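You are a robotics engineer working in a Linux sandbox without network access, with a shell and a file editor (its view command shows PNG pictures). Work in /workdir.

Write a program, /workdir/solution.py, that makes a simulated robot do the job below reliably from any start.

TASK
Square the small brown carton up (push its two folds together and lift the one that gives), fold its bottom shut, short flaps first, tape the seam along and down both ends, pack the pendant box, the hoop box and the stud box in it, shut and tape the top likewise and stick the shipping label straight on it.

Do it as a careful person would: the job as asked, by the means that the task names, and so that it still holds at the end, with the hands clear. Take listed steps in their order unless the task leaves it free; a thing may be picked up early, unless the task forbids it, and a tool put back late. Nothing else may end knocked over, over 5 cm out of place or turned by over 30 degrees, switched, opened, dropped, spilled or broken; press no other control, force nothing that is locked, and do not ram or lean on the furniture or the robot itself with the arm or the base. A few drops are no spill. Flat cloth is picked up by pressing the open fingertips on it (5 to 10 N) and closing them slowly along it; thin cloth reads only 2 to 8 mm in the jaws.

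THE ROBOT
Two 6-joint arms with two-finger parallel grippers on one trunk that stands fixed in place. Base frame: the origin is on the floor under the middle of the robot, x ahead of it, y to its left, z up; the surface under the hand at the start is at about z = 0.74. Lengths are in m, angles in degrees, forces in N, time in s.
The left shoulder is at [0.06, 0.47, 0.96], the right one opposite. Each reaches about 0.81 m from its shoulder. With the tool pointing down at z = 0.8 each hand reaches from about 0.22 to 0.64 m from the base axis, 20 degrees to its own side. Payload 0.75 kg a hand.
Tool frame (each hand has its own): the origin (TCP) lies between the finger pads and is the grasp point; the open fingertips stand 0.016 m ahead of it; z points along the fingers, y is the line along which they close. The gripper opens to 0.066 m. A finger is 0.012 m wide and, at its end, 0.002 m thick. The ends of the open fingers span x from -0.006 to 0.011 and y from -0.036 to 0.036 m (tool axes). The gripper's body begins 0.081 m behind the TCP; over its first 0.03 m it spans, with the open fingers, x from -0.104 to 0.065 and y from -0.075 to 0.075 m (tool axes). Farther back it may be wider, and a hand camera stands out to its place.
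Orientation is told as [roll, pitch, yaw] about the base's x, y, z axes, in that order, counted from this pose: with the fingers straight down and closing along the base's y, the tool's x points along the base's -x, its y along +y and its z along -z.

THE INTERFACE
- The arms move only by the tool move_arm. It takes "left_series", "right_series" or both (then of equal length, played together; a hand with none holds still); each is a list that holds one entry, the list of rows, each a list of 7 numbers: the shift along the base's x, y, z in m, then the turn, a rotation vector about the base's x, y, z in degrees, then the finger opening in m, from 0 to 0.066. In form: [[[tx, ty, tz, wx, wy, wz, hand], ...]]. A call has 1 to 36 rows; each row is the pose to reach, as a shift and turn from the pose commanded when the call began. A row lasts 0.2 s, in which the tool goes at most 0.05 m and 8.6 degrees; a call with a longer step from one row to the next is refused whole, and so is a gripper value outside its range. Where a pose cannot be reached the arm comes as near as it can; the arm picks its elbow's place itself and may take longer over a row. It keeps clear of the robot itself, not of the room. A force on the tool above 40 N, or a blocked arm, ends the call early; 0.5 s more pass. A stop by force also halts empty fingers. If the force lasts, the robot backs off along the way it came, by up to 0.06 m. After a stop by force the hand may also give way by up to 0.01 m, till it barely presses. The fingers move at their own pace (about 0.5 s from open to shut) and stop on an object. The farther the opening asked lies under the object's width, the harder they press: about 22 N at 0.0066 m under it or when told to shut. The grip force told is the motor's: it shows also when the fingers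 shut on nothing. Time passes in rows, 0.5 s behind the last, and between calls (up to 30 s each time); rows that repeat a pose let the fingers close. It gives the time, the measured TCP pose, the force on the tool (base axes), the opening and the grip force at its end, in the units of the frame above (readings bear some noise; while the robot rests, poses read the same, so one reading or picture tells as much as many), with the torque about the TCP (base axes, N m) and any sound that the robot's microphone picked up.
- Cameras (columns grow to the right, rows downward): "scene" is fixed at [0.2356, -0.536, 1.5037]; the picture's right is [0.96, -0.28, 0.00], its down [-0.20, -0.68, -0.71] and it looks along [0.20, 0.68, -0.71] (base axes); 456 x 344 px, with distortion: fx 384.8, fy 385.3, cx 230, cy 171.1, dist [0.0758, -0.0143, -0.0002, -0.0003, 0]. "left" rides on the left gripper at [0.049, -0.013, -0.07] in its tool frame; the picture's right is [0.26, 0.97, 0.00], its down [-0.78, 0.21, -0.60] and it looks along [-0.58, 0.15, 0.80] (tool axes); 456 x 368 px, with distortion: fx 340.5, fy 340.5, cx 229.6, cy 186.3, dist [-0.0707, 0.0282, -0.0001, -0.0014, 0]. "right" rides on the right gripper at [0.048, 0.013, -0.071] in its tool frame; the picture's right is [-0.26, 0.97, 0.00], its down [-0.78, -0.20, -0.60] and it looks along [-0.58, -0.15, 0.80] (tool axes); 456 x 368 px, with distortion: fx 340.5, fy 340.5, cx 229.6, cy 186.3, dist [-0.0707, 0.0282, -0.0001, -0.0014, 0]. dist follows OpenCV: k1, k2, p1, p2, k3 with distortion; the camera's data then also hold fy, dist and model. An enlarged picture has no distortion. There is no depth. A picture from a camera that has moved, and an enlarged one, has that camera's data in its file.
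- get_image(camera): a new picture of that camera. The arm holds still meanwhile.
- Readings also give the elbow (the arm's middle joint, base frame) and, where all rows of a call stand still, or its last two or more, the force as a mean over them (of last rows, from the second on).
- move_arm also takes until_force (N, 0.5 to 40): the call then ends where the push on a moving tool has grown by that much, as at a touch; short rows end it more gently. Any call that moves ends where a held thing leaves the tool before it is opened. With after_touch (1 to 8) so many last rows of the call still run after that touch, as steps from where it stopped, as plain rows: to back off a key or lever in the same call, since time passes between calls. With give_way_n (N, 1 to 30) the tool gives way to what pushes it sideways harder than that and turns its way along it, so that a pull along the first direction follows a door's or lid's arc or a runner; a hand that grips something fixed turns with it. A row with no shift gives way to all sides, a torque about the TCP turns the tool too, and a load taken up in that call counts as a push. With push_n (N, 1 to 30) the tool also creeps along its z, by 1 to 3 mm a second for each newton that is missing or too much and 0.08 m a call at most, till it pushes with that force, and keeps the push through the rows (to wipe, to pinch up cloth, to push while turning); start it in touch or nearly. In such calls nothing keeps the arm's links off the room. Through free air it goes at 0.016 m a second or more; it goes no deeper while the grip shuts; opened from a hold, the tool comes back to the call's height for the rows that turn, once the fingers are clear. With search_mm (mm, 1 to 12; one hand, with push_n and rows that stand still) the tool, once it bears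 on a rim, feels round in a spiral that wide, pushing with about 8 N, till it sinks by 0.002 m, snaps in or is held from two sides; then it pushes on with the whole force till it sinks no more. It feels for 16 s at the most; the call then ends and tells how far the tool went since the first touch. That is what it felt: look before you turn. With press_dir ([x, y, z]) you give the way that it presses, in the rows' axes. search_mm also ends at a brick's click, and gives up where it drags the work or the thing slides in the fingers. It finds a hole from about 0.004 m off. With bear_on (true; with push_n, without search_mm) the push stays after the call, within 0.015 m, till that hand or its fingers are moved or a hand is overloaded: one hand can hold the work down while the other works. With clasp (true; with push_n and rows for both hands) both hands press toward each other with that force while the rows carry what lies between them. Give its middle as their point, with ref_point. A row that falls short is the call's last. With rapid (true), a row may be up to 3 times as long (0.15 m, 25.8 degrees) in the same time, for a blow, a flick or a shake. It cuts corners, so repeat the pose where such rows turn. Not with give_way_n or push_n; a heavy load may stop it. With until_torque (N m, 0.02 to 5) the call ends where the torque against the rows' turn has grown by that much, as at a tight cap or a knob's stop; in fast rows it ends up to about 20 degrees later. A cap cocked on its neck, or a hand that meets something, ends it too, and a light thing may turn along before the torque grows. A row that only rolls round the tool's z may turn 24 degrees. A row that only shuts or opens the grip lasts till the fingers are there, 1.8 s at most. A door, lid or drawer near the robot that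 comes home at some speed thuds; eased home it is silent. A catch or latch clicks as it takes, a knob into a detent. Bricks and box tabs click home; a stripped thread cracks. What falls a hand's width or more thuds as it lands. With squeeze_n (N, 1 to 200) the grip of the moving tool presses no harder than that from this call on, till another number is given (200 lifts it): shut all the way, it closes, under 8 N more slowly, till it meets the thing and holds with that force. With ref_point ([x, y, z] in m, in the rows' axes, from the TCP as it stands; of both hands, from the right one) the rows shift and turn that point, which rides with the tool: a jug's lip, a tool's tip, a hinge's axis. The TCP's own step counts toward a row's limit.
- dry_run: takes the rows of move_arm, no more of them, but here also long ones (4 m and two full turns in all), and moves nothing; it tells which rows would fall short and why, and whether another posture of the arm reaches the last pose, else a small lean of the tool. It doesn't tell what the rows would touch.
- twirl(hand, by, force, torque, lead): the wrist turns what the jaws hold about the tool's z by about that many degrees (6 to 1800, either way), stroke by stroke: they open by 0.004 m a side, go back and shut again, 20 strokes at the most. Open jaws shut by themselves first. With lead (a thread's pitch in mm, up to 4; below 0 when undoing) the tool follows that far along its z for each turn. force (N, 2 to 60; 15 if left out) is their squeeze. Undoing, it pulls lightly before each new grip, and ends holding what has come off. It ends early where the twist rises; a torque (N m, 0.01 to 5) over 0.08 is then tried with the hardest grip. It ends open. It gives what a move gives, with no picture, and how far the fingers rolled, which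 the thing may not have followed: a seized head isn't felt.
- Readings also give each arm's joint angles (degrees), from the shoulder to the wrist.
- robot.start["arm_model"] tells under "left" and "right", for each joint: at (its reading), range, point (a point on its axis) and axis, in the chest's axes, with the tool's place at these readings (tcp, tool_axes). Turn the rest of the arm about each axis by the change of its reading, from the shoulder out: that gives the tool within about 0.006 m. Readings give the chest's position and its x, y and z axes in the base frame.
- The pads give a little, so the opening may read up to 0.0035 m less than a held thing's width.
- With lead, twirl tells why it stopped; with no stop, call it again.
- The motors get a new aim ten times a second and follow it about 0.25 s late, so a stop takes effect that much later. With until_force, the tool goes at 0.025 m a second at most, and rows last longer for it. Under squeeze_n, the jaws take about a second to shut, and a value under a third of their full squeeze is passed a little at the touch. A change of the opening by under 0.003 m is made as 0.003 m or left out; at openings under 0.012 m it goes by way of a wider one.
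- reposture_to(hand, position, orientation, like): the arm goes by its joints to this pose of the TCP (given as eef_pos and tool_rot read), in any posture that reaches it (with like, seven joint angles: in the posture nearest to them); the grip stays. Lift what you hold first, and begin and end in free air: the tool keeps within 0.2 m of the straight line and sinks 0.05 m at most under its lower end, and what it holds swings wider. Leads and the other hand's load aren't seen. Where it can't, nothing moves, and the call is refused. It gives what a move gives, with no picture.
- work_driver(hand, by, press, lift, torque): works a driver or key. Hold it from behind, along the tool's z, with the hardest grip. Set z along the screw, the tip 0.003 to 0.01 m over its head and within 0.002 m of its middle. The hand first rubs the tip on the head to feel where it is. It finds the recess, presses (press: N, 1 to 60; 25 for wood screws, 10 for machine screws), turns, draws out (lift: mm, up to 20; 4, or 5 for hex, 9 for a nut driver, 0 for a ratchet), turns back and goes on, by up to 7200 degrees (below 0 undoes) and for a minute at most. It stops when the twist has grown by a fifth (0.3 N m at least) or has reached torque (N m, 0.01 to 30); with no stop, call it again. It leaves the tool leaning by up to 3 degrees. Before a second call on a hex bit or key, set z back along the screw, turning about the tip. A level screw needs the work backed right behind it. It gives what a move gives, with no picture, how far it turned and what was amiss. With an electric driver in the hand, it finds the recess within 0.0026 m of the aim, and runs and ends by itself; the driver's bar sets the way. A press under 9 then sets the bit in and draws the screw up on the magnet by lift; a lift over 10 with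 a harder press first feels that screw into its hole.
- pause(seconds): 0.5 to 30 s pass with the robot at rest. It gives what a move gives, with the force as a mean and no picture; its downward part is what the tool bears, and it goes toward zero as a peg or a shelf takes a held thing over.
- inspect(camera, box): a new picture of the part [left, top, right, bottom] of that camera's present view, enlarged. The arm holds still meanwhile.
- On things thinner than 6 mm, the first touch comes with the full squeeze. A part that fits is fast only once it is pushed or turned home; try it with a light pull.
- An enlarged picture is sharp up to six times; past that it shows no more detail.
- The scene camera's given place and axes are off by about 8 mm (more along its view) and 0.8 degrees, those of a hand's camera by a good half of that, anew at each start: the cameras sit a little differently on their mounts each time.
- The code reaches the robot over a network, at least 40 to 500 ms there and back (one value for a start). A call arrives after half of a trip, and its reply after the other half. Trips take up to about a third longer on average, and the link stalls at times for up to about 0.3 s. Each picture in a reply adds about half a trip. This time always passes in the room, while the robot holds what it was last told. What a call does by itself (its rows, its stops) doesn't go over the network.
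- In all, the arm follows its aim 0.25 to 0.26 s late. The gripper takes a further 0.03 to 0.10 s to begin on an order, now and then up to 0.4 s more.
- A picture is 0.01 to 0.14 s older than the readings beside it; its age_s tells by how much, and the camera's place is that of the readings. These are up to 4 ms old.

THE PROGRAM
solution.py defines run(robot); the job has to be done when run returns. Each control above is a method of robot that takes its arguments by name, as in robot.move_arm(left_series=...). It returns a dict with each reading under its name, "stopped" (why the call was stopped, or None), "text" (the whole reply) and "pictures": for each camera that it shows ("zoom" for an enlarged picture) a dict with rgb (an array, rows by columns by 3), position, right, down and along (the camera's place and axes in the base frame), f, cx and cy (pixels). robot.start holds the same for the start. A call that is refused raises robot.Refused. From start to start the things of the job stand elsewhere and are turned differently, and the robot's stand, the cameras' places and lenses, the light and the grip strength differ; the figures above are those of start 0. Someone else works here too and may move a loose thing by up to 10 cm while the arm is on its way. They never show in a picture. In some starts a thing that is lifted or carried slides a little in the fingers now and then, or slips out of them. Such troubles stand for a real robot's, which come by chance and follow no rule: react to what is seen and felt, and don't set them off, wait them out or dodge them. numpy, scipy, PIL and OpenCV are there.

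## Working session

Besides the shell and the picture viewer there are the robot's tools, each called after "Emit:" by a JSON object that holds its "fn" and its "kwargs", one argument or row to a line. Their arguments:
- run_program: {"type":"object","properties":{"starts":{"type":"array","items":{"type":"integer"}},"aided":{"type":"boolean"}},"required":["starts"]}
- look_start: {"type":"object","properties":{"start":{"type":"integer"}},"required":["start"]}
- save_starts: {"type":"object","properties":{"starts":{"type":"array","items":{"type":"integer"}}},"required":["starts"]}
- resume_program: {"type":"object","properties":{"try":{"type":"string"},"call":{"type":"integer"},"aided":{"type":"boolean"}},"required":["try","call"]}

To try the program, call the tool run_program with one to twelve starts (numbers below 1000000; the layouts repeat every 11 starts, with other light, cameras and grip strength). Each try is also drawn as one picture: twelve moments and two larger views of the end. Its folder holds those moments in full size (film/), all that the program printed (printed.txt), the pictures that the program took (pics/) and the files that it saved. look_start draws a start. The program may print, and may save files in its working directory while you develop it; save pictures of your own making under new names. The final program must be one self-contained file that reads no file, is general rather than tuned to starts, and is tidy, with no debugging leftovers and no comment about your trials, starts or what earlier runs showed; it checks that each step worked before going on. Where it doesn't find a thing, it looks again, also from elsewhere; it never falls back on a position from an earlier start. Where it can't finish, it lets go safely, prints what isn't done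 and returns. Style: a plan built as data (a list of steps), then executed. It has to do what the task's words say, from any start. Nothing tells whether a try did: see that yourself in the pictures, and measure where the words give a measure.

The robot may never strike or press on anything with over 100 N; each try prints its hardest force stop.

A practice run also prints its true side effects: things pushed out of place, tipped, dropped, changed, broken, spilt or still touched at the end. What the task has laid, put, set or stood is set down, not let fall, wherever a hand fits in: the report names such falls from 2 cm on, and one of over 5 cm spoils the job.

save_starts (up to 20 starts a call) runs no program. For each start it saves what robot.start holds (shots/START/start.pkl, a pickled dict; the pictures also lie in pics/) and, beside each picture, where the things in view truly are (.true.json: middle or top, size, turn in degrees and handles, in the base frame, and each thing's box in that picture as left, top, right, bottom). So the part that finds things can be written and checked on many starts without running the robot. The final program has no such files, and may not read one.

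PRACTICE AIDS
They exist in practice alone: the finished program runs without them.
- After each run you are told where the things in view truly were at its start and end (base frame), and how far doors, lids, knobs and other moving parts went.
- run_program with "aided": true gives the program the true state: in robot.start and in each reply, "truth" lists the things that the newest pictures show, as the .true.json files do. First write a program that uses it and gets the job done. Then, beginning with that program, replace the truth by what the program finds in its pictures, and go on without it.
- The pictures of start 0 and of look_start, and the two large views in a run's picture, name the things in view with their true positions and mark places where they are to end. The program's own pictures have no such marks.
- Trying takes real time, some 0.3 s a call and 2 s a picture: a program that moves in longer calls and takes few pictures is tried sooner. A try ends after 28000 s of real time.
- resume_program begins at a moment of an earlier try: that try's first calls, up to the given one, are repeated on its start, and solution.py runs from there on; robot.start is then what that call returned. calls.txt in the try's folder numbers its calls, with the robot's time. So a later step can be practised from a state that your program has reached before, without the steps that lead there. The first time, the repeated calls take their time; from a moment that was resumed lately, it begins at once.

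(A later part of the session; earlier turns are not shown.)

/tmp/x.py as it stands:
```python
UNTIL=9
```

```bash
cd /workdir; cat src/i_tape.py
```

```text
# ---------------------------------------------------------------- taping

PINCH = HANDLE + [0.01, 0, -0.013]      # where the fingertips hold the gun
NOSE = np.array([0.12, -0.06, -0.027])  # the corner on which it pivots as it is lifted
HANG = 50                               # it turns in the fingers till its handle rests on the gripper, at this lean
GUN_GRIPS = list(itertools.product((12, 6, 18), (0, 6, -6, 12, -12)))     # the hand's lean and swing
GRIP_STIFFNESS = 0.14                   # N m for each degree that the gun bends in the fingers
RADIUS = 0.0125                         # of the roller
ROLL_FORCE = 12                         # with which it is pressed on the seam
DRIFT = 0.008                           # it moves so far toward the robot as the soft arm presses it on
WALL = HALF_LONG + CARD + RADIUS
GUN_BALLS = np.array([(0, 0, 0, .06), (.06, -.04, 0, .032), (.105, -.057, -.014, .019), (.105, -.057, .014, .019),
                      *[(x, -.027, 0, .018) for x in (-.08, -.11, -.14, -.172)]])


class Taping(Folding):
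    gun_home = None     # where the gun lay at first, and how it was taken up there

    def gun_route(self, values, lean, swing):
        """From above the handle, to the grip, and up with the gun."""
        flat, axes = spin(values[2] + swing), tilt(values[2] + swing, lean, 180)
        nose = at_height(values, GUN_LEVEL) + spin(values[2]) @ PINCH + flat @ (NOSE - PINCH)
        arch = [by_tip(nose + flat @ pitch(rise) @ (PINCH - NOSE), axes) for rise in np.linspace(0, HANG - lean, 4)]
        return [(arch[0][0] + 0.06 * UP, axes, 0.05), *arch, (arch[-1][0] + 0.03 * UP, axes)]

    def holds_gun(self):
        return 0.015 < self.left.width < 0.03

    def take_gun(self):
        bot, left = self.bot, self.left
        self.park(self.right)
        _, poses = self.approach(self.gun, lambda _, *grip: self.gun_route(self.gun.values, *grip),
                                 [(left, *grip) for grip in GUN_GRIPS], ['table'])
        bot.fly(left, (poses[1][0] + 0.03 * UP,), step=0.015)
        bot.settle({left: left.p})
        bot.go(left, poses[1], step=0.008)
        bot.grip(left, 0, squeeze_n=12)
        bot.go(left, *poses[2:], step=0.012)
        bot.grip(left, 0, squeeze_n=200)
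        self.gun_home = self.gun_home or (self.gun.values, poses, left.q)
        left.taken = self.gun_home[1:]
        if not self.holds_gun():
            raise Failed('the tape gun is not in the hand')
        del bot.blocks['tape gun']
        self.hold_gun(PINCH - TIP * tilt(0, HANG, 180)[:, 2], tilt(0, HANG, 180))

    def hold_gun(self, place, axes):
        """Notes the pose of the tool in the axes of the gun."""
        self.gun_grip, self.left.load = (place, axes), np.c_[(GUN_BALLS[:, :3] - place) @ axes, GUN_BALLS[:, 3]]

    def held_gun(self):
        """The hub and the axes of the gun in the hand."""
        axes = self.left.rot @ self.gun_grip[1].T
        return self.left.pos - axes @ self.gun_grip[0], axes

    def sight_gun(self, view, spread):
        """Sees how the gun sits in the fingers. The spread is that of its shift and turn about the grip."""
        left, (hub, axes) = self.left, self.held_gun()

        def pose(values):
            turned = axes @ turn(values[3:])
            return hub + axes @ (PINCH + values[:3]) - turned @ PINCH, turned

        def shape(values):
            return placed(GUN, *pose(values))

        guesses = np.vstack([np.zeros(6), *[1.4 * sense * np.diag(spread)[[0, 2, 4]] for sense in (1, -1)]])
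        fits = [fit([view], shape, fit([view], shape, guess, spread), spread) for guess in guesses]
        hub, axes = pose(max(fits, key=lambda values: agreement([view], shape(values)) - norm(values / spread) / 100))
        self.hold_gun((left.pos - hub) @ axes, axes.T @ left.rot)

    def roller(self):
        """Where the roller is: along the seam, across it and above the top."""
        hub, axes = self.held_gun()
        return (hub + axes @ ROLLER - self.on_carton(0, 0, 1.5 * CARD)) @ self.carton.axes

    def at_roller(self, u, z, lean, inward=0.0, down=0.0):
        """The pose that has the roller so far along the seam and above the top, the handle leaning ahead (more, where the arm
        would else be stretched), and the roller pushing toward the left and down with those forces."""
        along = self.carton.axes[:, 0]
        roller, force = self.on_carton(u, self.aside, z + 1.5 * CARD), -inward * along - down * UP
        for more in range(0, 21, 2):
            axes = frame(-self.carton.axes[:, 1], sin(lean + more) * along - cos(lean + more) * UP)
            axes = axes @ spin(np.cross(axes @ (ROLLER - PINCH), force) @ axes[:, 2] / GRIP_STIFFNESS)
            pose = self.left.pressing((roller + axes @ (self.gun_grip[0] - ROLLER), axes @ self.gun_grip[1]), force, roller)
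            if any(q[2] > 36 for q in self.left.postures(*pose)):
                break
        return pose

    @property
    def tab(self):
        """How far the tape goes down the ends: on the top seam, till it meets that of the bottom."""
        return 0.052 if self.carton.legs else 0.044

    def raise_gun(self):
        """Brings the gun upright to the carton's right end."""
        self.aside = 0
        self.bot.travel(self.left, [self.at_roller(0.14, 0, 10), self.at_roller(0.135, -self.tab, 8)], ['carton'])
        self.sight_gun(self.eyes.look(self.left), [0.008, 0.002, 0.002, 3, 5, 4])
        self.sight_gun(self.eyes.zoom(self.held_gun()[0], 0.16), [0.003, 0.002, 0.005, 2, 2, 1])
        self.bot.fly(self.left, self.at_roller(0.15, 0.04, 10), step=0.015)

    def press_top(self, u, stops):
        """The right finger comes down on the top through stops (across, up and lean) and bears on it beside the seam."""
        bot, right = self.bot, self.right

        def route(hand, swing):
            return [flank(self.on_carton(u, n, z), self.carton.values[2] + 90 + swing, lean, 0) for n, z, lean in (*stops, (0.018, 0.006, 66))]

        poses = route(*self.choose(route, [(right, swing) for swing in range(10, 41, 5)], ['carton']) or (right, 40))
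        for force in (14, 11, 8):
            bot.travel(right, poses, ['carton'])
            bot.fly(right, poses[1], step=0.015)
            bot.settle({right: right.p})
            try:
                bot.go(right, *poses[2:-1], right.pressing(poses[-1], -force * UP, self.on_carton(u, 0.018, 0.006)), step=0.008, swing=3)
                break
            except Failed:
                self.let_top_go()
        self.watch(90, 90, (90, 25, 90), (90, 25, 90))

    def hold_top(self):
        """A finger lies across both long flaps and holds them shut and the carton in its place."""
        for reach in (0, 0.006, 0.01):
            self.find(self.carton, ())
            self.press_top(-0.01, [(0.03, 0.09, 66), (0.053 + reach, 0.074, 63), (0.053 + reach, 0.06, 63),
                                   (0.034 + reach, 0.04, 68), (0.024, 0.02, 70), (0.02, 0.012, 68)])
            if self.carton.folds[2:].min() > 60:
                return
            self.let_top_go()
            self.carton.values[6:] = 50, 35
        raise Failed('the long flaps do not stay under the finger')

    def let_top_go(self):
        right, axes = self.right, self.right.rot
        self.bot.go(right, (right.pos + 0.012 * UP, axes),
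                    (right.pos + 0.06 * UP - 0.06 * self.carton.axes[:, 1], tilt(heading(axes[:, 2]), 56, 180)), step=0.012, swing=3)

    def roll(self, *stops):
        """Takes the roller through stops. Gives what is heard: the tape rips as it comes off its roll and snaps as it parts."""
        self.bot.heard = ''
        try:
            self.bot.go(self.left, *[self.at_roller(*stop) for stop in stops], step=0.007, swing=2.5)
        except Failed as trouble:
            print(f'roll: {trouble}')
        if not self.holds_gun():
            raise Failed('the tape gun has slipped out of the hand')
        return self.bot.heard

    def steer(self, across=0.002, gain=0.7):
        """Aims the next moves back at the seam."""
        self.aside = np.clip(self.aside - gain * (self.roller()[1] - across), -0.025, 0.025)

    def tape_wall(self, end, lean, start, stop, force):
        """Rolls over an end wall in line with the seam, and again harder unless the tape is heard to come off its roll."""
        for more, across in ((0, 0.002), (1.5, 0.007), (1.5, -0.004), (3, 0.002)):
            for _ in range(3):
                self.roll((end * 0.13, start, lean))
                if self.roll((end * WALL, start, lean, end * 3)) or abs(self.roller()[1] - across) < 0.004:
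                    break
                self.steer(across, 1)
            if 'rip' in ''.join([self.roll((end * WALL, z, lean, end * (force + more))) for z in (start, stop)]):
                return force + more
            self.roll((end * 0.135, stop, lean))
        raise Failed('the tape does not stick to the wall')

    def start_tape(self):
        """Sticks the tape's end on the right wall and rolls up over the edge."""
        self.bot.fly(self.left, self.at_roller(0.15, 0, 10), self.at_roller(0.135, -self.tab, 8), step=0.01)
        self.steer()
        self.tape_wall(1, 8, -self.tab, -0.006, 6.3)
        self.roll((0.112, 0.012, 9, 2), (0.1, 0.022, 10))
        for u, z in ((0.088, 0.022), (0.083, 0.02)):
            self.steer(DRIFT, 0.8)
            self.roll((u, z, 12))
        self.roll((0.083, RADIUS, 12, 0, ROLL_FORCE))
        self.roll((0.075, RADIUS, 14, 0, ROLL_FORCE))

    def run_tape(self):
        """Rolls along the seam, again harder where no tape comes off, and the right hand takes hold again behind the gun."""
        self.let_top_go()
        force, behind = ROLL_FORCE, (0.08, RADIUS, 14)
        for stop in ((0.04, RADIUS, 18), (-0.01, RADIUS, 24), (-0.07, RADIUS, 38)):
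            self.steer(gain=0.5)
            if not self.roll((*stop, 0, force)) and force == ROLL_FORCE:
                force += 3
                self.roll(behind, (*behind, 0, force), (*stop, 0, force))
            behind = stop
        self.press_top(0.025, [(0, 0.06, 66), (0.018, 0.025, 66)])

    def cut_tape(self, z, force):
        """Tilts the blade into the tape, and again lower on the wall unless it snaps."""
        for lower in (0, 0.01, 0.02):
            if lower:
                self.roll((-WALL, z, 63, -force), (-WALL, z - lower, 63, -force))
            if any(self.roll((-WALL, z - lower, lean, -force)).endswith('snap') for lean in (50, 38, 30, 24)):
                return
        raise Failed('the tape is not cut')

    def end_tape(self):
        """Rolls over the left edge and down the wall, and cuts the tape there."""
        self.steer()
        self.roll((-0.078, RADIUS, 50, 0, 8), (-0.09, RADIUS, 58, 0, 6), (-0.11, 0.003, 61), (-0.122, -0.003, 63))
        self.steer()
        self.cut_tape(0.011 - self.tab, self.tape_wall(-1, 63, -0.008, 0.011 - self.tab, 7.5))
        self.bot.fly(self.left, self.at_roller(-0.15, -0.03, 42), self.at_roller(-0.19, 0.03, 42), step=0.012)
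        self.let_top_go()
        self.park(self.right)

    def lay_gun(self):
        """Lays the gun down where it was, nose first."""
        self.put_back(self.left)
        self.park()

    def check_tape(self):
        """Looks whether the seam is covered from edge to edge: the tape has more colour than the card beside it."""
        views = self.overview(self.carton)
        self.carton.update(views, far=False)
        points = np.array([[self.on_carton(u, n, 1.5 * CARD) for u in np.linspace(-0.094, 0.094, 25)] for n in (-0.05, -0.01, 0.01, 0.05)])
        taped = bare = 0
        for view in views:
            pixels = view.project(points)
            shown = (view.shows(pixels) & ~view.at(view.arms, pixels)).all(0)
            gain = [-0.5, 0.5, 0.5, -0.5] @ view.at(view.tones, pixels)[..., 1:].sum(-1)
            taped, bare = taped | shown & (gain > 0.2), bare | shown & (abs(gain) < 0.12)
        if np.any(bare & ~taped):
            raise Failed('a part of the seam is bare')

    def restore_gun(self):
        """Sees that the gun lies where it was, and lays it down anew if not."""
        self.find(self.gun)
        if np.any(abs(self.gun.values - self.gun_home[0]) > [0.03, 0.03, 20]):
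            self.take_gun()
            self.lay_gun()
            raise Failed('the tape gun did not lie where it was')
```

```bash
cd /workdir; cat src/a_motion.py; cat dev/harness.py; cat dev/x.py; cat dev/probe.py
```

```text
import contextlib
import copy
import functools
import itertools
import re

import cv2
import numpy as np
from scipy.optimize import least_squares
from scipy.sparse import coo_matrix
from scipy.sparse.csgraph import connected_components
from scipy.spatial.transform import Rotation

# ---------------------------------------------------------------- geometry

TABLE = 0.74
X, Y, UP = np.eye(3)
DOWN = np.diag([-1.0, 1.0, -1.0])   # the tool's axes with the fingers straight down
OPEN = 0.066                        # widest opening of the fingers
TIP = 0.016                         # the fingertips stand this far ahead of the TCP


class Failed(Exception):
    """A step did not work out."""


def turn(vector):
    return Rotation.from_rotvec(np.radians(vector)).as_matrix()


def turn_of(matrix):
    return np.degrees(Rotation.from_matrix(matrix).as_rotvec())


def spin(angle):
    c, s = cos(angle), sin(angle)
    return np.array([[c, -s, 0], [s, c, 0], [0, 0, 1]])


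def pitch(angle):
    c, s = cos(angle), sin(angle)
    return np.array([[c, 0, s], [0, 1, 0], [-s, 0, c]])


def cos(angle):
    return np.cos(np.radians(angle))


def sin(angle):
    return np.sin(np.radians(angle))


def atan(y, x):
    return np.degrees(np.arctan2(y, x))


def wrap(angle, period=360):
    return (angle + period / 2) % period - period / 2


def norm(vector):
    return np.linalg.norm(vector, axis=-1)


def unit(vector):
    return np.asarray(vector, float) / norm(vector)[..., None]


def heading(vector):
    return atan(vector[1], vector[0])


def toward(angle):
    return np.array([cos(angle), sin(angle), 0])


def at_height(point, z):
    return np.array([point[0], point[1], z])


def arc(angle, along, radius):
    """The point at that angle above a level direction."""
    return radius * (cos(angle) * along + sin(angle) * UP)


def frame(z, x):
    z = unit(z)
    x = unit(x - z * (x @ z))
    return np.column_stack([x, np.cross(z, x), z])


def tilt(course, lean, roll=0):
    """The tool leaning from straight down to point along a course; roll 0 has the camera below."""
    return spin(course) @ pitch(-lean) @ DOWN @ spin(roll)


def by_tip(tip, axes, opening=None):
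    """The pose that puts the fingertips at a place."""
    return tip - TIP * axes[:, 2], axes, opening


# ---------------------------------------------------------------- arms

JOINTS = [0, 1, 3, 4, 5, 6]                         # the readings that belong to real joints
UPPER_ARM, FOREARM, WRIST = (0.0596, 0.3), 0.3, 0.1997
LAG = np.array([.25, .68, .55, .22, .18, .35])      # degrees that friction holds each joint back
STIFFNESS = np.array([55, 300, 265, 48, 48, 10])  # N m for each radian
# Balls that fill the hand, in the tool's axes: x, y, z and radius. The first six move with the fingers.
GRIPPER = np.array([(0, 0, .008, .008), (0, 0, .008, .008), (.004, -.002, -.022, .012), (.004, .002, -.022, .012),
                    (.008, -.007, -.052, .015), (.008, .007, -.052, .015), (0, -.057, -.095, .02), (0, .057, -.095, .02),
                    (0, 0, -.1, .035), (.046, 0, -.082, .022), (-.095, 0, -.118, .026), (-.055, 0, -.135, .022),
                    (0, 0, -.15, .036), (0, 0, -.2, .04)])
NOTHING = np.zeros((0, 4))


class Hand:
    """One arm. p, R, w and q are what is wanted of it, pos and rot where it truly is."""

    def __init__(self, bot, side):
        self.bot, self.side = bot, side
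        self.sign = 1 if side == 'left' else -1
        model = bot.last['arm_model'][side]
        self.shoulder = np.add(model['point'][1], bot.last['chest position'])
        self.limits = np.array(model['range'])[JOINTS] + [2, -2]
        self.offset = np.zeros(6)       # true joint angles less their readings
        self.sag = np.zeros(6)          # readings less the command, at rest
        self.way = np.zeros(6)          # the sense in which each joint last turned
        self.load = NOTHING             # balls that fill what the hand holds
        self.taken = None               # the poses by which it took up a box or the gun, and its joint angles at the last
        self.w = float(np.clip(self.width, 0, OPEN))
        self.halt()

    def reading(self, name):
        return np.array(self.bot.last[f'{self.side}_{name}'])

    @property
    def width(self):
        return self.reading('gripper_width')

    @property
    def force(self):
        return self.reading('ft_force')

    @property
    def q_read(self):
        return self.reading('joint angles')[JOINTS]

    @property
    def pose_read(self):
        return self.reading('eef_pos'), Rotation.from_euler('xyz', self.reading('tool_rot'), True).as_matrix() @ DOWN

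    @property
    def pos(self):
        return self.pose_read[0] + self.fk(self.q_read + self.offset)[0] - self.fk(self.q_read)[0]

    @property
    def rot(self):
        return self.fk(self.q_read + self.offset)[1]

    @property
    def lag(self):
        return self.pos - self.p

    def chain(self, q):
        base = spin(-self.sign * q[0])
        elbow = self.shoulder + base @ pitch(q[1]) @ [UPPER_ARM[0], 0, UPPER_ARM[1]]
        fore = base @ pitch(q[1] + q[2])
        return elbow, elbow + FOREARM * fore[:, 2], fore @ spin(-self.sign * q[3]) @ pitch(q[4]) @ spin(-self.sign * q[5])

    def fk(self, q):
        _, wrist, axes = self.chain(q)
        return wrist + WRIST * axes[:, 2], axes

    def postures(self, p, axes):
        """The joint angles that reach a pose."""
        d = p - WRIST * axes[:, 2] - self.shoulder
        upper, kink = np.hypot(*UPPER_ARM), atan(*UPPER_ARM)
        c = (d @ d - upper ** 2 - FOREARM ** 2) / (2 * upper * FOREARM)
        if not -0.88 < c < 0.995:
            return []
        bend = np.degrees(np.arccos(c))
        lift = atan(np.hypot(d[0], d[1]), d[2]) - atan(FOREARM * sin(bend), upper + FOREARM * c) - kink
        m = (spin(heading(d)) @ pitch(lift + bend + kink)).T @ axes
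        a, b, g = atan(m[1, 2], m[0, 2]), atan(np.hypot(m[0, 2], m[1, 2]), m[2, 2]), atan(m[2, 1], -m[2, 0])
        both = [np.array([-self.sign * heading(d), lift, bend + kink,
                          wrap(k - self.sign * a), s * b, wrap(k - self.sign * g)]) for k, s in ((0, 1), (180, -1))]
        return [q for q in both if np.all((q > self.limits[:, 0]) & (q < self.limits[:, 1]))]

    def follow(self, q, poses):
        """The joint angles along a path, as far as the arm gets without a change of posture."""
        path = []
        for pose in poses:
            near = [s for s in self.postures(pose[0], pose[1]) if abs(s - q).max() < 50]
            if not near:
                break
            q = near[0]
            path.append(q)
        return path

    def pressing(self, pose, force, point):
        """The pose to aim at, so that the soft arm stands at a pose and pushes with a force at a point."""
        q = min(self.postures(*pose[:2]), key=lambda q: abs(q - self.q).max(), default=None)
        if q is None:
            return pose
        lever = (point - pose[0]) @ pose[1]
        moved = np.array([p + axes @ lever for p, axes in map(self.fk, q + np.degrees(np.eye(6) / 1000))])
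        return (*self.fk(q + np.degrees(1000 * (moved - point) @ force / STIFFNESS)), *pose[2:])

    def balls(self, q):
        """Balls that fill the forearm, the hand and its load: their middles for each row of joint angles, and radii."""
        q = np.atleast_2d(q) * [-self.sign, 1, 1, -self.sign, 1, -self.sign]
        upper, fore = (Rotation.from_euler('ZY', np.c_[q[:, 0], bend], True) for bend in (q[:, 1], q[:, 1] + q[:, 2]))
        elbow = self.shoulder + upper.apply([UPPER_ARM[0], 0, UPPER_ARM[1]])
        arm = elbow[:, None] + fore.apply(UP)[:, None] * np.linspace(0, FOREARM, 7)[:, None]
        held = np.vstack([GRIPPER, self.load]) + [0, 0, WRIST, 0]
        held[:6, 1] += np.tile([-0.5, 0.5], 3) * self.width
        axes = (fore * Rotation.from_euler('ZYZ', q[:, 3:], True)).as_matrix()
        hand = arm[:, -1:] + held[:, :3] @ axes.transpose(0, 2, 1)
        return np.concatenate([hand, arm[:, :-1]], 1), np.r_[held[:, 3], [0.035] * 6]

    def halt(self):
        """Takes the place where the arm stands for its command."""
        self.command, self.way = self.pose_read, np.zeros(6)
        self.p, self.R, self.q = self.pos, self.rot, self.q_read + self.offset

    def aim(self, q, way):
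        return q - self.offset + LAG * way - self.sag

    def trim(self):
        """At rest in free air, what is left between the wanted and the reached angles is sag."""
        if abs(self.q[4]) > 8:
            self.sag = np.clip(self.sag + self.q_read + self.offset - self.q, -4, 4)


def densify(start, poses, step, swing):
    """Fills in rows between poses for one or both hands; None keeps the value before."""
    now, rows = list(start), []
    for k in range(max(map(len, poses))):
        goals = [[a if b is None else b for a, b in itertools.zip_longest(c, track[min(k, len(track) - 1)])]
                 for c, track in zip(now, poses)]
        turns = [turn_of(g[1] @ c[1].T) for c, g in zip(now, goals)]
        n = max(max(norm(g[0] - c[0]) / step, norm(t) / swing) for c, g, t in zip(now, goals, turns))
        n = max(1, int(np.ceil(n - 1e-6)))
        for f in np.arange(1, n + 1) / n:
            rows.append([(c[0] + (g[0] - c[0]) * f, turn(t * f) @ c[1], c[2] + (g[2] - c[2]) * f)
                         for c, g, t in zip(now, goals, turns)])
        now = goals
    return list(zip(*rows))


class Block:
    """One or more upright boxes that the arms keep clear of."""

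    def __init__(self, centre, size, top, yaw=0):
        self.centre, self.half, self.top, self.axes = np.atleast_2d(centre)[:, :2], np.array(size) / 2, top, spin(yaw)[:2, :2]

    def distance(self, points):
        beside = abs((points[..., None, :2] - self.centre) @ self.axes) - self.half
        return np.maximum(beside.max(-1), points[..., 2:] - self.top).min(-1)


class Bot:
    """Moves the two arms in true coordinates."""

    def __init__(self, robot):
        self.robot, self.last, self.heard = robot, robot.start, ''
        self.left, self.right = self.hands = Hand(self, 'left'), Hand(self, 'right')
        self.blocks = {'table': Block((1, 0), (1.7, 3), TABLE), 'stand': Block((0, 0), (0.356, 1.3), 0.833)}

    def call(self, name, **arguments):
        try:
            reply = getattr(self.robot, name)(**arguments)
        except self.robot.Refused as refusal:
            raise Failed(f'{name} is refused: {refusal}') from None
        if 'left_eef_pos' in reply:
            self.last = reply
        self.heard += ' '.join(re.findall(r'heard: (.*)', reply['text']))
        return reply

    def play(self, tracks, step=0.035, swing=6.5, free=False, **options):
        """Takes one or both hands through poses (place, axes, opening)."""
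        hands = list(tracks)
        dense = densify([(h.p, h.R, h.w) for h in hands], [tracks[h] for h in hands], step, swing)
        rows = {h: self.rows(h, poses) for h, poses in zip(hands, dense)}
        for first in range(0, len(dense[0]), 36):
            part = {h: rows[h][first:first + 36] for h in hands}
            series = {f'{h.side}_series': [[[*map(float, p - h.command[0]), *map(float, turn_of(R @ h.command[1].T)),
                                             float(np.clip(pose[2], 0, OPEN))] for (p, R), pose, *_ in part[h]]]
                      for h in hands}
            reply = self.call('move_arm', **series, **options)
            for h in hands:
                h.command, (h.p, h.R, h.w), h.q, h.way = part[h][-1]
            if reply['stopped'] or any('out of reach' in key for key in reply):
                row = re.search(r'row (\d+)', reply['stopped'] or '')
                for h in hands:
                    h.w = part[h][min(int(row[1]), len(part[h])) - 1 if row else -1][1][2]
                    h.halt()
                raise Failed(reply['stopped'] or 'a hand falls short of its aim')
        if free:
            for h in hands:
                h.trim()

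    @staticmethod
    def rows(hand, poses):
        path = hand.follow(hand.q, poses)
        if len(path) < len(poses):
            raise Failed(f'the {hand.side} hand cannot reach {np.round(poses[len(path)][0], 3)}')
        rows, last, way, (p, axes) = [], hand.q, hand.way, hand.command
        for pose, q in zip(poses, path):
            way, last = np.clip(way + (q - last) / 0.06, -1, 1), q
            goal = hand.fk(hand.aim(q, way))
            shift, swing = goal[0] - p, turn_of(goal[1] @ axes.T)
            p = p + shift * min(1, 0.049 / (norm(shift) + 1e-9))
            axes = turn(swing * min(1, 8.4 / (norm(swing) + 1e-9))) @ axes
            rows.append(((p, axes), pose, q, way))
        return rows

    def go(self, hand, *poses, **options):
        self.play({hand: poses}, **options)

    def fly(self, hand, *poses, **options):
        self.play({hand: poses}, free=True, **options)

    def shift(self, hand, vector, **options):
        self.go(hand, (hand.p + vector,), **options)

    def grip(self, hand, opening, **options):
        self.go(hand, (None, None, opening), **options)

    def settle(self, goals, most=0.02):
        """Aims beyond the goals till the hands are truly there."""
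        for _ in range(3):
            if max(norm(h.pos - goal) for h, goal in goals.items()) > 0.0015:
                self.play({h: [(goal + np.clip(h.p - h.pos, -most, most),)] for h, goal in goals.items()})

    def track(self, hand, poses, most=0.015, **options):
        """Goes from pose to pose, making up at each for what the hand fell short at the one before."""
        lead = np.zeros(3)
        for p, *rest in poses:
            self.go(hand, (p + lead, *rest), **options)
            lead = np.clip(lead - 0.8 * (hand.pos - p), -most, most)

    def clearance(self, hand, q, ignore=()):
        """For each row of joint angles, the distance from the things round the arm."""
        middles, radii = hand.balls(q)
        return np.min([block.distance(middles) - radii for name, block in self.blocks.items() if name not in ignore], (0, 2))

    def apart(self, hand, q):
        """For each row of joint angles, the distance from the other arm."""
        other = self.hands[hand is self.left]
        (middles, radii), (others, their_radii) = hand.balls(q), other.balls(other.q)
        return (norm(middles[:, :, None] - others) - radii[:, None] - their_radii).min((1, 2))

    def posture_for(self, hand, poses, ignore=(), margin=0.008):
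        """Joint angles at the first pose from which the arm can go through all poses, or None."""
        dense = densify([(poses[0][0], poses[0][1], 0)], [poses], 0.03, 8)[0]
        best = None, -np.inf
        for q in hand.postures(*poses[0][:2]):
            path = np.array(hand.follow(q, dense))
            if len(path) == len(dense) and self.clearance(hand, path, ignore).min() > margin:
                room = (np.minimum(path - hand.limits[:, 0], hand.limits[:, 1] - path) * [2, 2, 2, 1, 1, 1]).min()
                score = min(room, 20) + min(abs(path[:, 4]).min(), 15) - abs(q - hand.q).sum() / 40
                if room > 5 and path[:, 2].min() > 30 and score > best[1]:
                    best = q, score
        return best[0]

    def travel(self, hand, poses, ignore=(), margin=0.008):
        """Brings the hand through free air to the first of the poses, in a posture that suits them all."""
        goal = self.posture_for(hand, poses, ignore, margin)
        if goal is None:
            raise Failed(f'the {hand.side} hand has no posture for {np.round(poses[0][0], 3)}')
        if len(poses[0]) > 2 and poses[0][2] is not None and abs(poses[0][2] - hand.w) > 0.002:
            self.grip(hand, poses[0][2])
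        self.move_joints(hand, goal)

    def move_joints(self, hand, goal):
        """Goes by the joints, and by way of other postures where the direct way is not free.
        A hand with a load keeps it ahead of the robot and keeps pointing downward."""
        def room(q):
            middles = hand.balls(q)[0]
            rooms = [self.clearance(hand, q), self.apart(hand, q) - 0.01]
            if len(hand.load):
                rooms += [middles[:, 13, 2] - middles[:, 12, 2] + 0.015, middles[:, len(GRIPPER):-6, 0].min(1) - 0.16]
            return np.min(rooms, 0)

        def score(corners):
            path = np.vstack([np.linspace(a, b, int(abs(b - a).max() / 4) + 2) for a, b in zip(corners, corners[1:])])
            near_ends = [left + abs(path - end).max(1) / 1500 for left, end in zip(at_ends, corners[[0, -1]])]
            short = (room(path) - np.min(near_ends, 0).clip(max=0.03)).min()
            return min(short, 0) - abs(np.diff(corners, axis=0) * [1, 1, 1, 0.4, 0.6, 0.3]).sum() / 40000, short

        def search(count):
            line = corners = np.linspace(hand.q, goal, count + 2)
            result = score(line)
            for number in range(900):
                trial = (line if number < 150 else corners).copy()
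                trial[1:-1] += chance.normal(0, 1, (count, 6)) * [20, 20, 20, 30, 25, 30] * chance.choice([0.15, 0.4, 1.2])
                trial[1:-1] = np.clip(trial[1:-1], [max(best[[0, -1], 0].min() - 30, -60), -42, 30, -167, -97, -167],
                                      [min(best[[0, -1], 0].max() + 30, 110), best[[0, -1], 1].max() + 8, 150, 167, 100, 167])
                result, corners = max((result, corners), (score(trial), trial), key=lambda pair: pair[0])
                if number > 300 and result[1] >= 0:
                    break
            return result, corners

        at_ends, chance = room([hand.q, goal]) - 0.004, np.random.default_rng(0)
        best = np.array([hand.q, goal])
        result = score(best)
        for attempt in range(14):
            if result[1] >= -0.001 * attempt:
                break
            result, best = max((result, best), search(2 + attempt % 2), key=lambda pair: pair[0])
        if result[1] < -0.018:
            raise Failed(f'the {hand.side} arm finds no free way')
        for a, b in zip(best, best[1:]):
            for q in np.linspace(a, b, int(abs(b - a).max() / 70) + 2)[1:]:
                self.hop(hand, q)
        hand.trim()

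    def hop(self, hand, q):
        way = np.clip(hand.way + (q - hand.q) / 0.06, -1, 1)
        aim = np.clip(hand.aim(q, way), *hand.limits.T)
        p, axes = hand.fk(aim)
        try:
            self.call('reposture_to', hand=hand.side, position=p.tolist(), like=np.insert(aim, 2, 0).tolist(),
                      orientation=Rotation.from_matrix(axes @ DOWN).as_euler('xyz', True).tolist())
        except Failed:
            if abs(q - hand.q).max() < 12:
                raise
            self.hop(hand, (hand.q + q) / 2)
            return self.hop(hand, q)
        if self.last['stopped']:
            hand.halt()
            raise Failed(self.last['stopped'])
        hand.command, hand.q, hand.way = (p, axes), q, way
        hand.p, hand.R = hand.fk(q)

    def touch(self, hand, direction, distance):
        """Steps along a direction till something stands in the way."""
        push = -hand.force @ direction
        for _ in range(int(distance / 0.003)):
            before = hand.pos
            self.shift(hand, 0.003 * direction)
            push, earlier = -hand.force @ direction, push
            if (hand.pos - before) @ direction < 0.0006 and push > earlier + 3:
                return True
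        return False
import sys; sys.path.insert(0,'/workdir/dev')
exec(open('/workdir/dev/aid.py').read())
exec(open('/workdir/dev/x.py').read())
Dev.show=('roll','why'); Dev.quiet=True; UNTIL=18; Dev.attempts=2
_lg=Job.let_go
def lg(s):
    if 'tape gun' not in s.bot.blocks: raise SystemExit
    _lg(s)
Job.let_go=lg
_run=run
def run(robot):
    try: _run(robot)
    except SystemExit: pass
import numpy as np, json
def run(robot):
    s=robot.start
    for l in s['text'].split('\n'):
        if not l.startswith(('chest','right_t','right_e','right_j','left_elbow','right_f','left joints','right joints','truth')): print(l[:170])
    r=robot.get_image(camera='scene'); p=r['pictures']['scene']
    for t in r.get('truth') or []:
        if 'gun' in t['name'] or t['name'].endswith('carton'): print({k:t[k] for k in ('name','centre','yaw','tilt','handles') if k in t})
    d=np.array(s['left_eef_pos'])-[0,0,.06]-p['position']; z=d@p['along']; u,v=p['cx']+p['f']*(d@p['right'])/z,p['cy']+p['f']*(d@p['down'])/z; h=p['f']*.22/z
    robot.inspect(camera='scene',box=[int(max(0,u-h*1.2)),int(max(0,v-h)),int(min(455,u+h*1.2)),int(min(343,v+h))]); robot.get_image(camera='left')
```

```bash
cd /workdir; ls runs | tail -40; for s in 1006 1007 1008 1009 1010 1011; do echo "== $s"; cat runs/118_start$s/printed.txt | head -20; done
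```

```text
105_start22
106_start22
107_start26
108_start56
108_start57
108_start59
108_start62
108_start63
108_start65
109_start66
109_start69
109_start71
109_start72
109_start75
109_start76
110_start1000
110_start1001
110_start1002
110_start1003
110_start1004
110_start1005
111_start1002
111_start1003
112_start1002
113_start1003
114_start69
115_start69
116_start69
117_start69
118_start1006
118_start1007
118_start1008
118_start1009
118_start1010
118_start1011
119_start1008
119_start1010
120_start1008
120_start1009
121_start1008
== 1006
end_tape: the tape is not cut
start_tape: the tape does not stick to the wall
place_for_taping: stopped in row 2 (left hand): the force on the tool passed its limit at 41 N (the readings are from after the stop); the commanded pose is now the measured one
start_tape: the tape does not stick to the wall
Not done: tape the bottom; put the tape gun back; turn the carton over; pack the pendant box; pack the hoop box; pack the stud box; fold the top shut; tape the top; put the tape gun back; take the label; stick the label on
== 1007
== 1008
overbend: the carton has sprung back
end_tape: the tape does not stick to the wall
place_for_taping: the carton is not to be seen
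place_for_taping: the carton is not to be seen
place_for_taping: the carton is not to be seen
Not done: tape the bottom; put the tape gun back; turn the carton over; pack the pendant box; pack the hoop box; pack the stud box; fold the top shut; tape the top; put the tape gun back; take the label; stick the label on
== 1009
lay_gun: stopped (left hand): the held thing left the tool; the commanded pose is now the measured one
end_tape: the tape does not stick to the wall
start_tape: the tape does not stick to the wall
roll: stopped in row 3 (right hand): the force on the tool passed its limit at 40 N (the readings are from after the stop); the commanded pose is now the measured one
start_tape: the tape does not stick to the wall
Not done: tape the bottom; put the tape gun back; turn the carton over; pack the pendant box; pack the hoop box; pack the stud box; fold the top shut; tape the top; put the tape gun back; take the label; stick the label on
== 1010
end_tape: the tape does not stick to the wall
place_for_taping: the carton is not to be seen
place_for_taping: stopped (left hand): the force on the tool passed its limit at 48 N (the readings are from after the stop); the commanded pose is now the measured one
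place_for_taping: the carton is not to be seen
Not done: tape the bottom; put the tape gun back; turn the carton over; pack the pendant box; pack the hoop box; pack the stud box; fold the top shut; tape the top; put the tape gun back; take the label; stick the label on
== 1011
end_tape: the tape does not stick to the wall
end_tape: the tape does not stick to the wall
place_for_taping: the carton is not to be seen
place_for_taping: the left hand has no posture for [0.595 0.34  0.892]
Not done: tape the bottom; put the tape gun back; turn the carton over; pack the pendant box; pack the hoop box; pack the stud box; fold the top shut; tape the top; put the tape gun back; take the label; stick the label on
```

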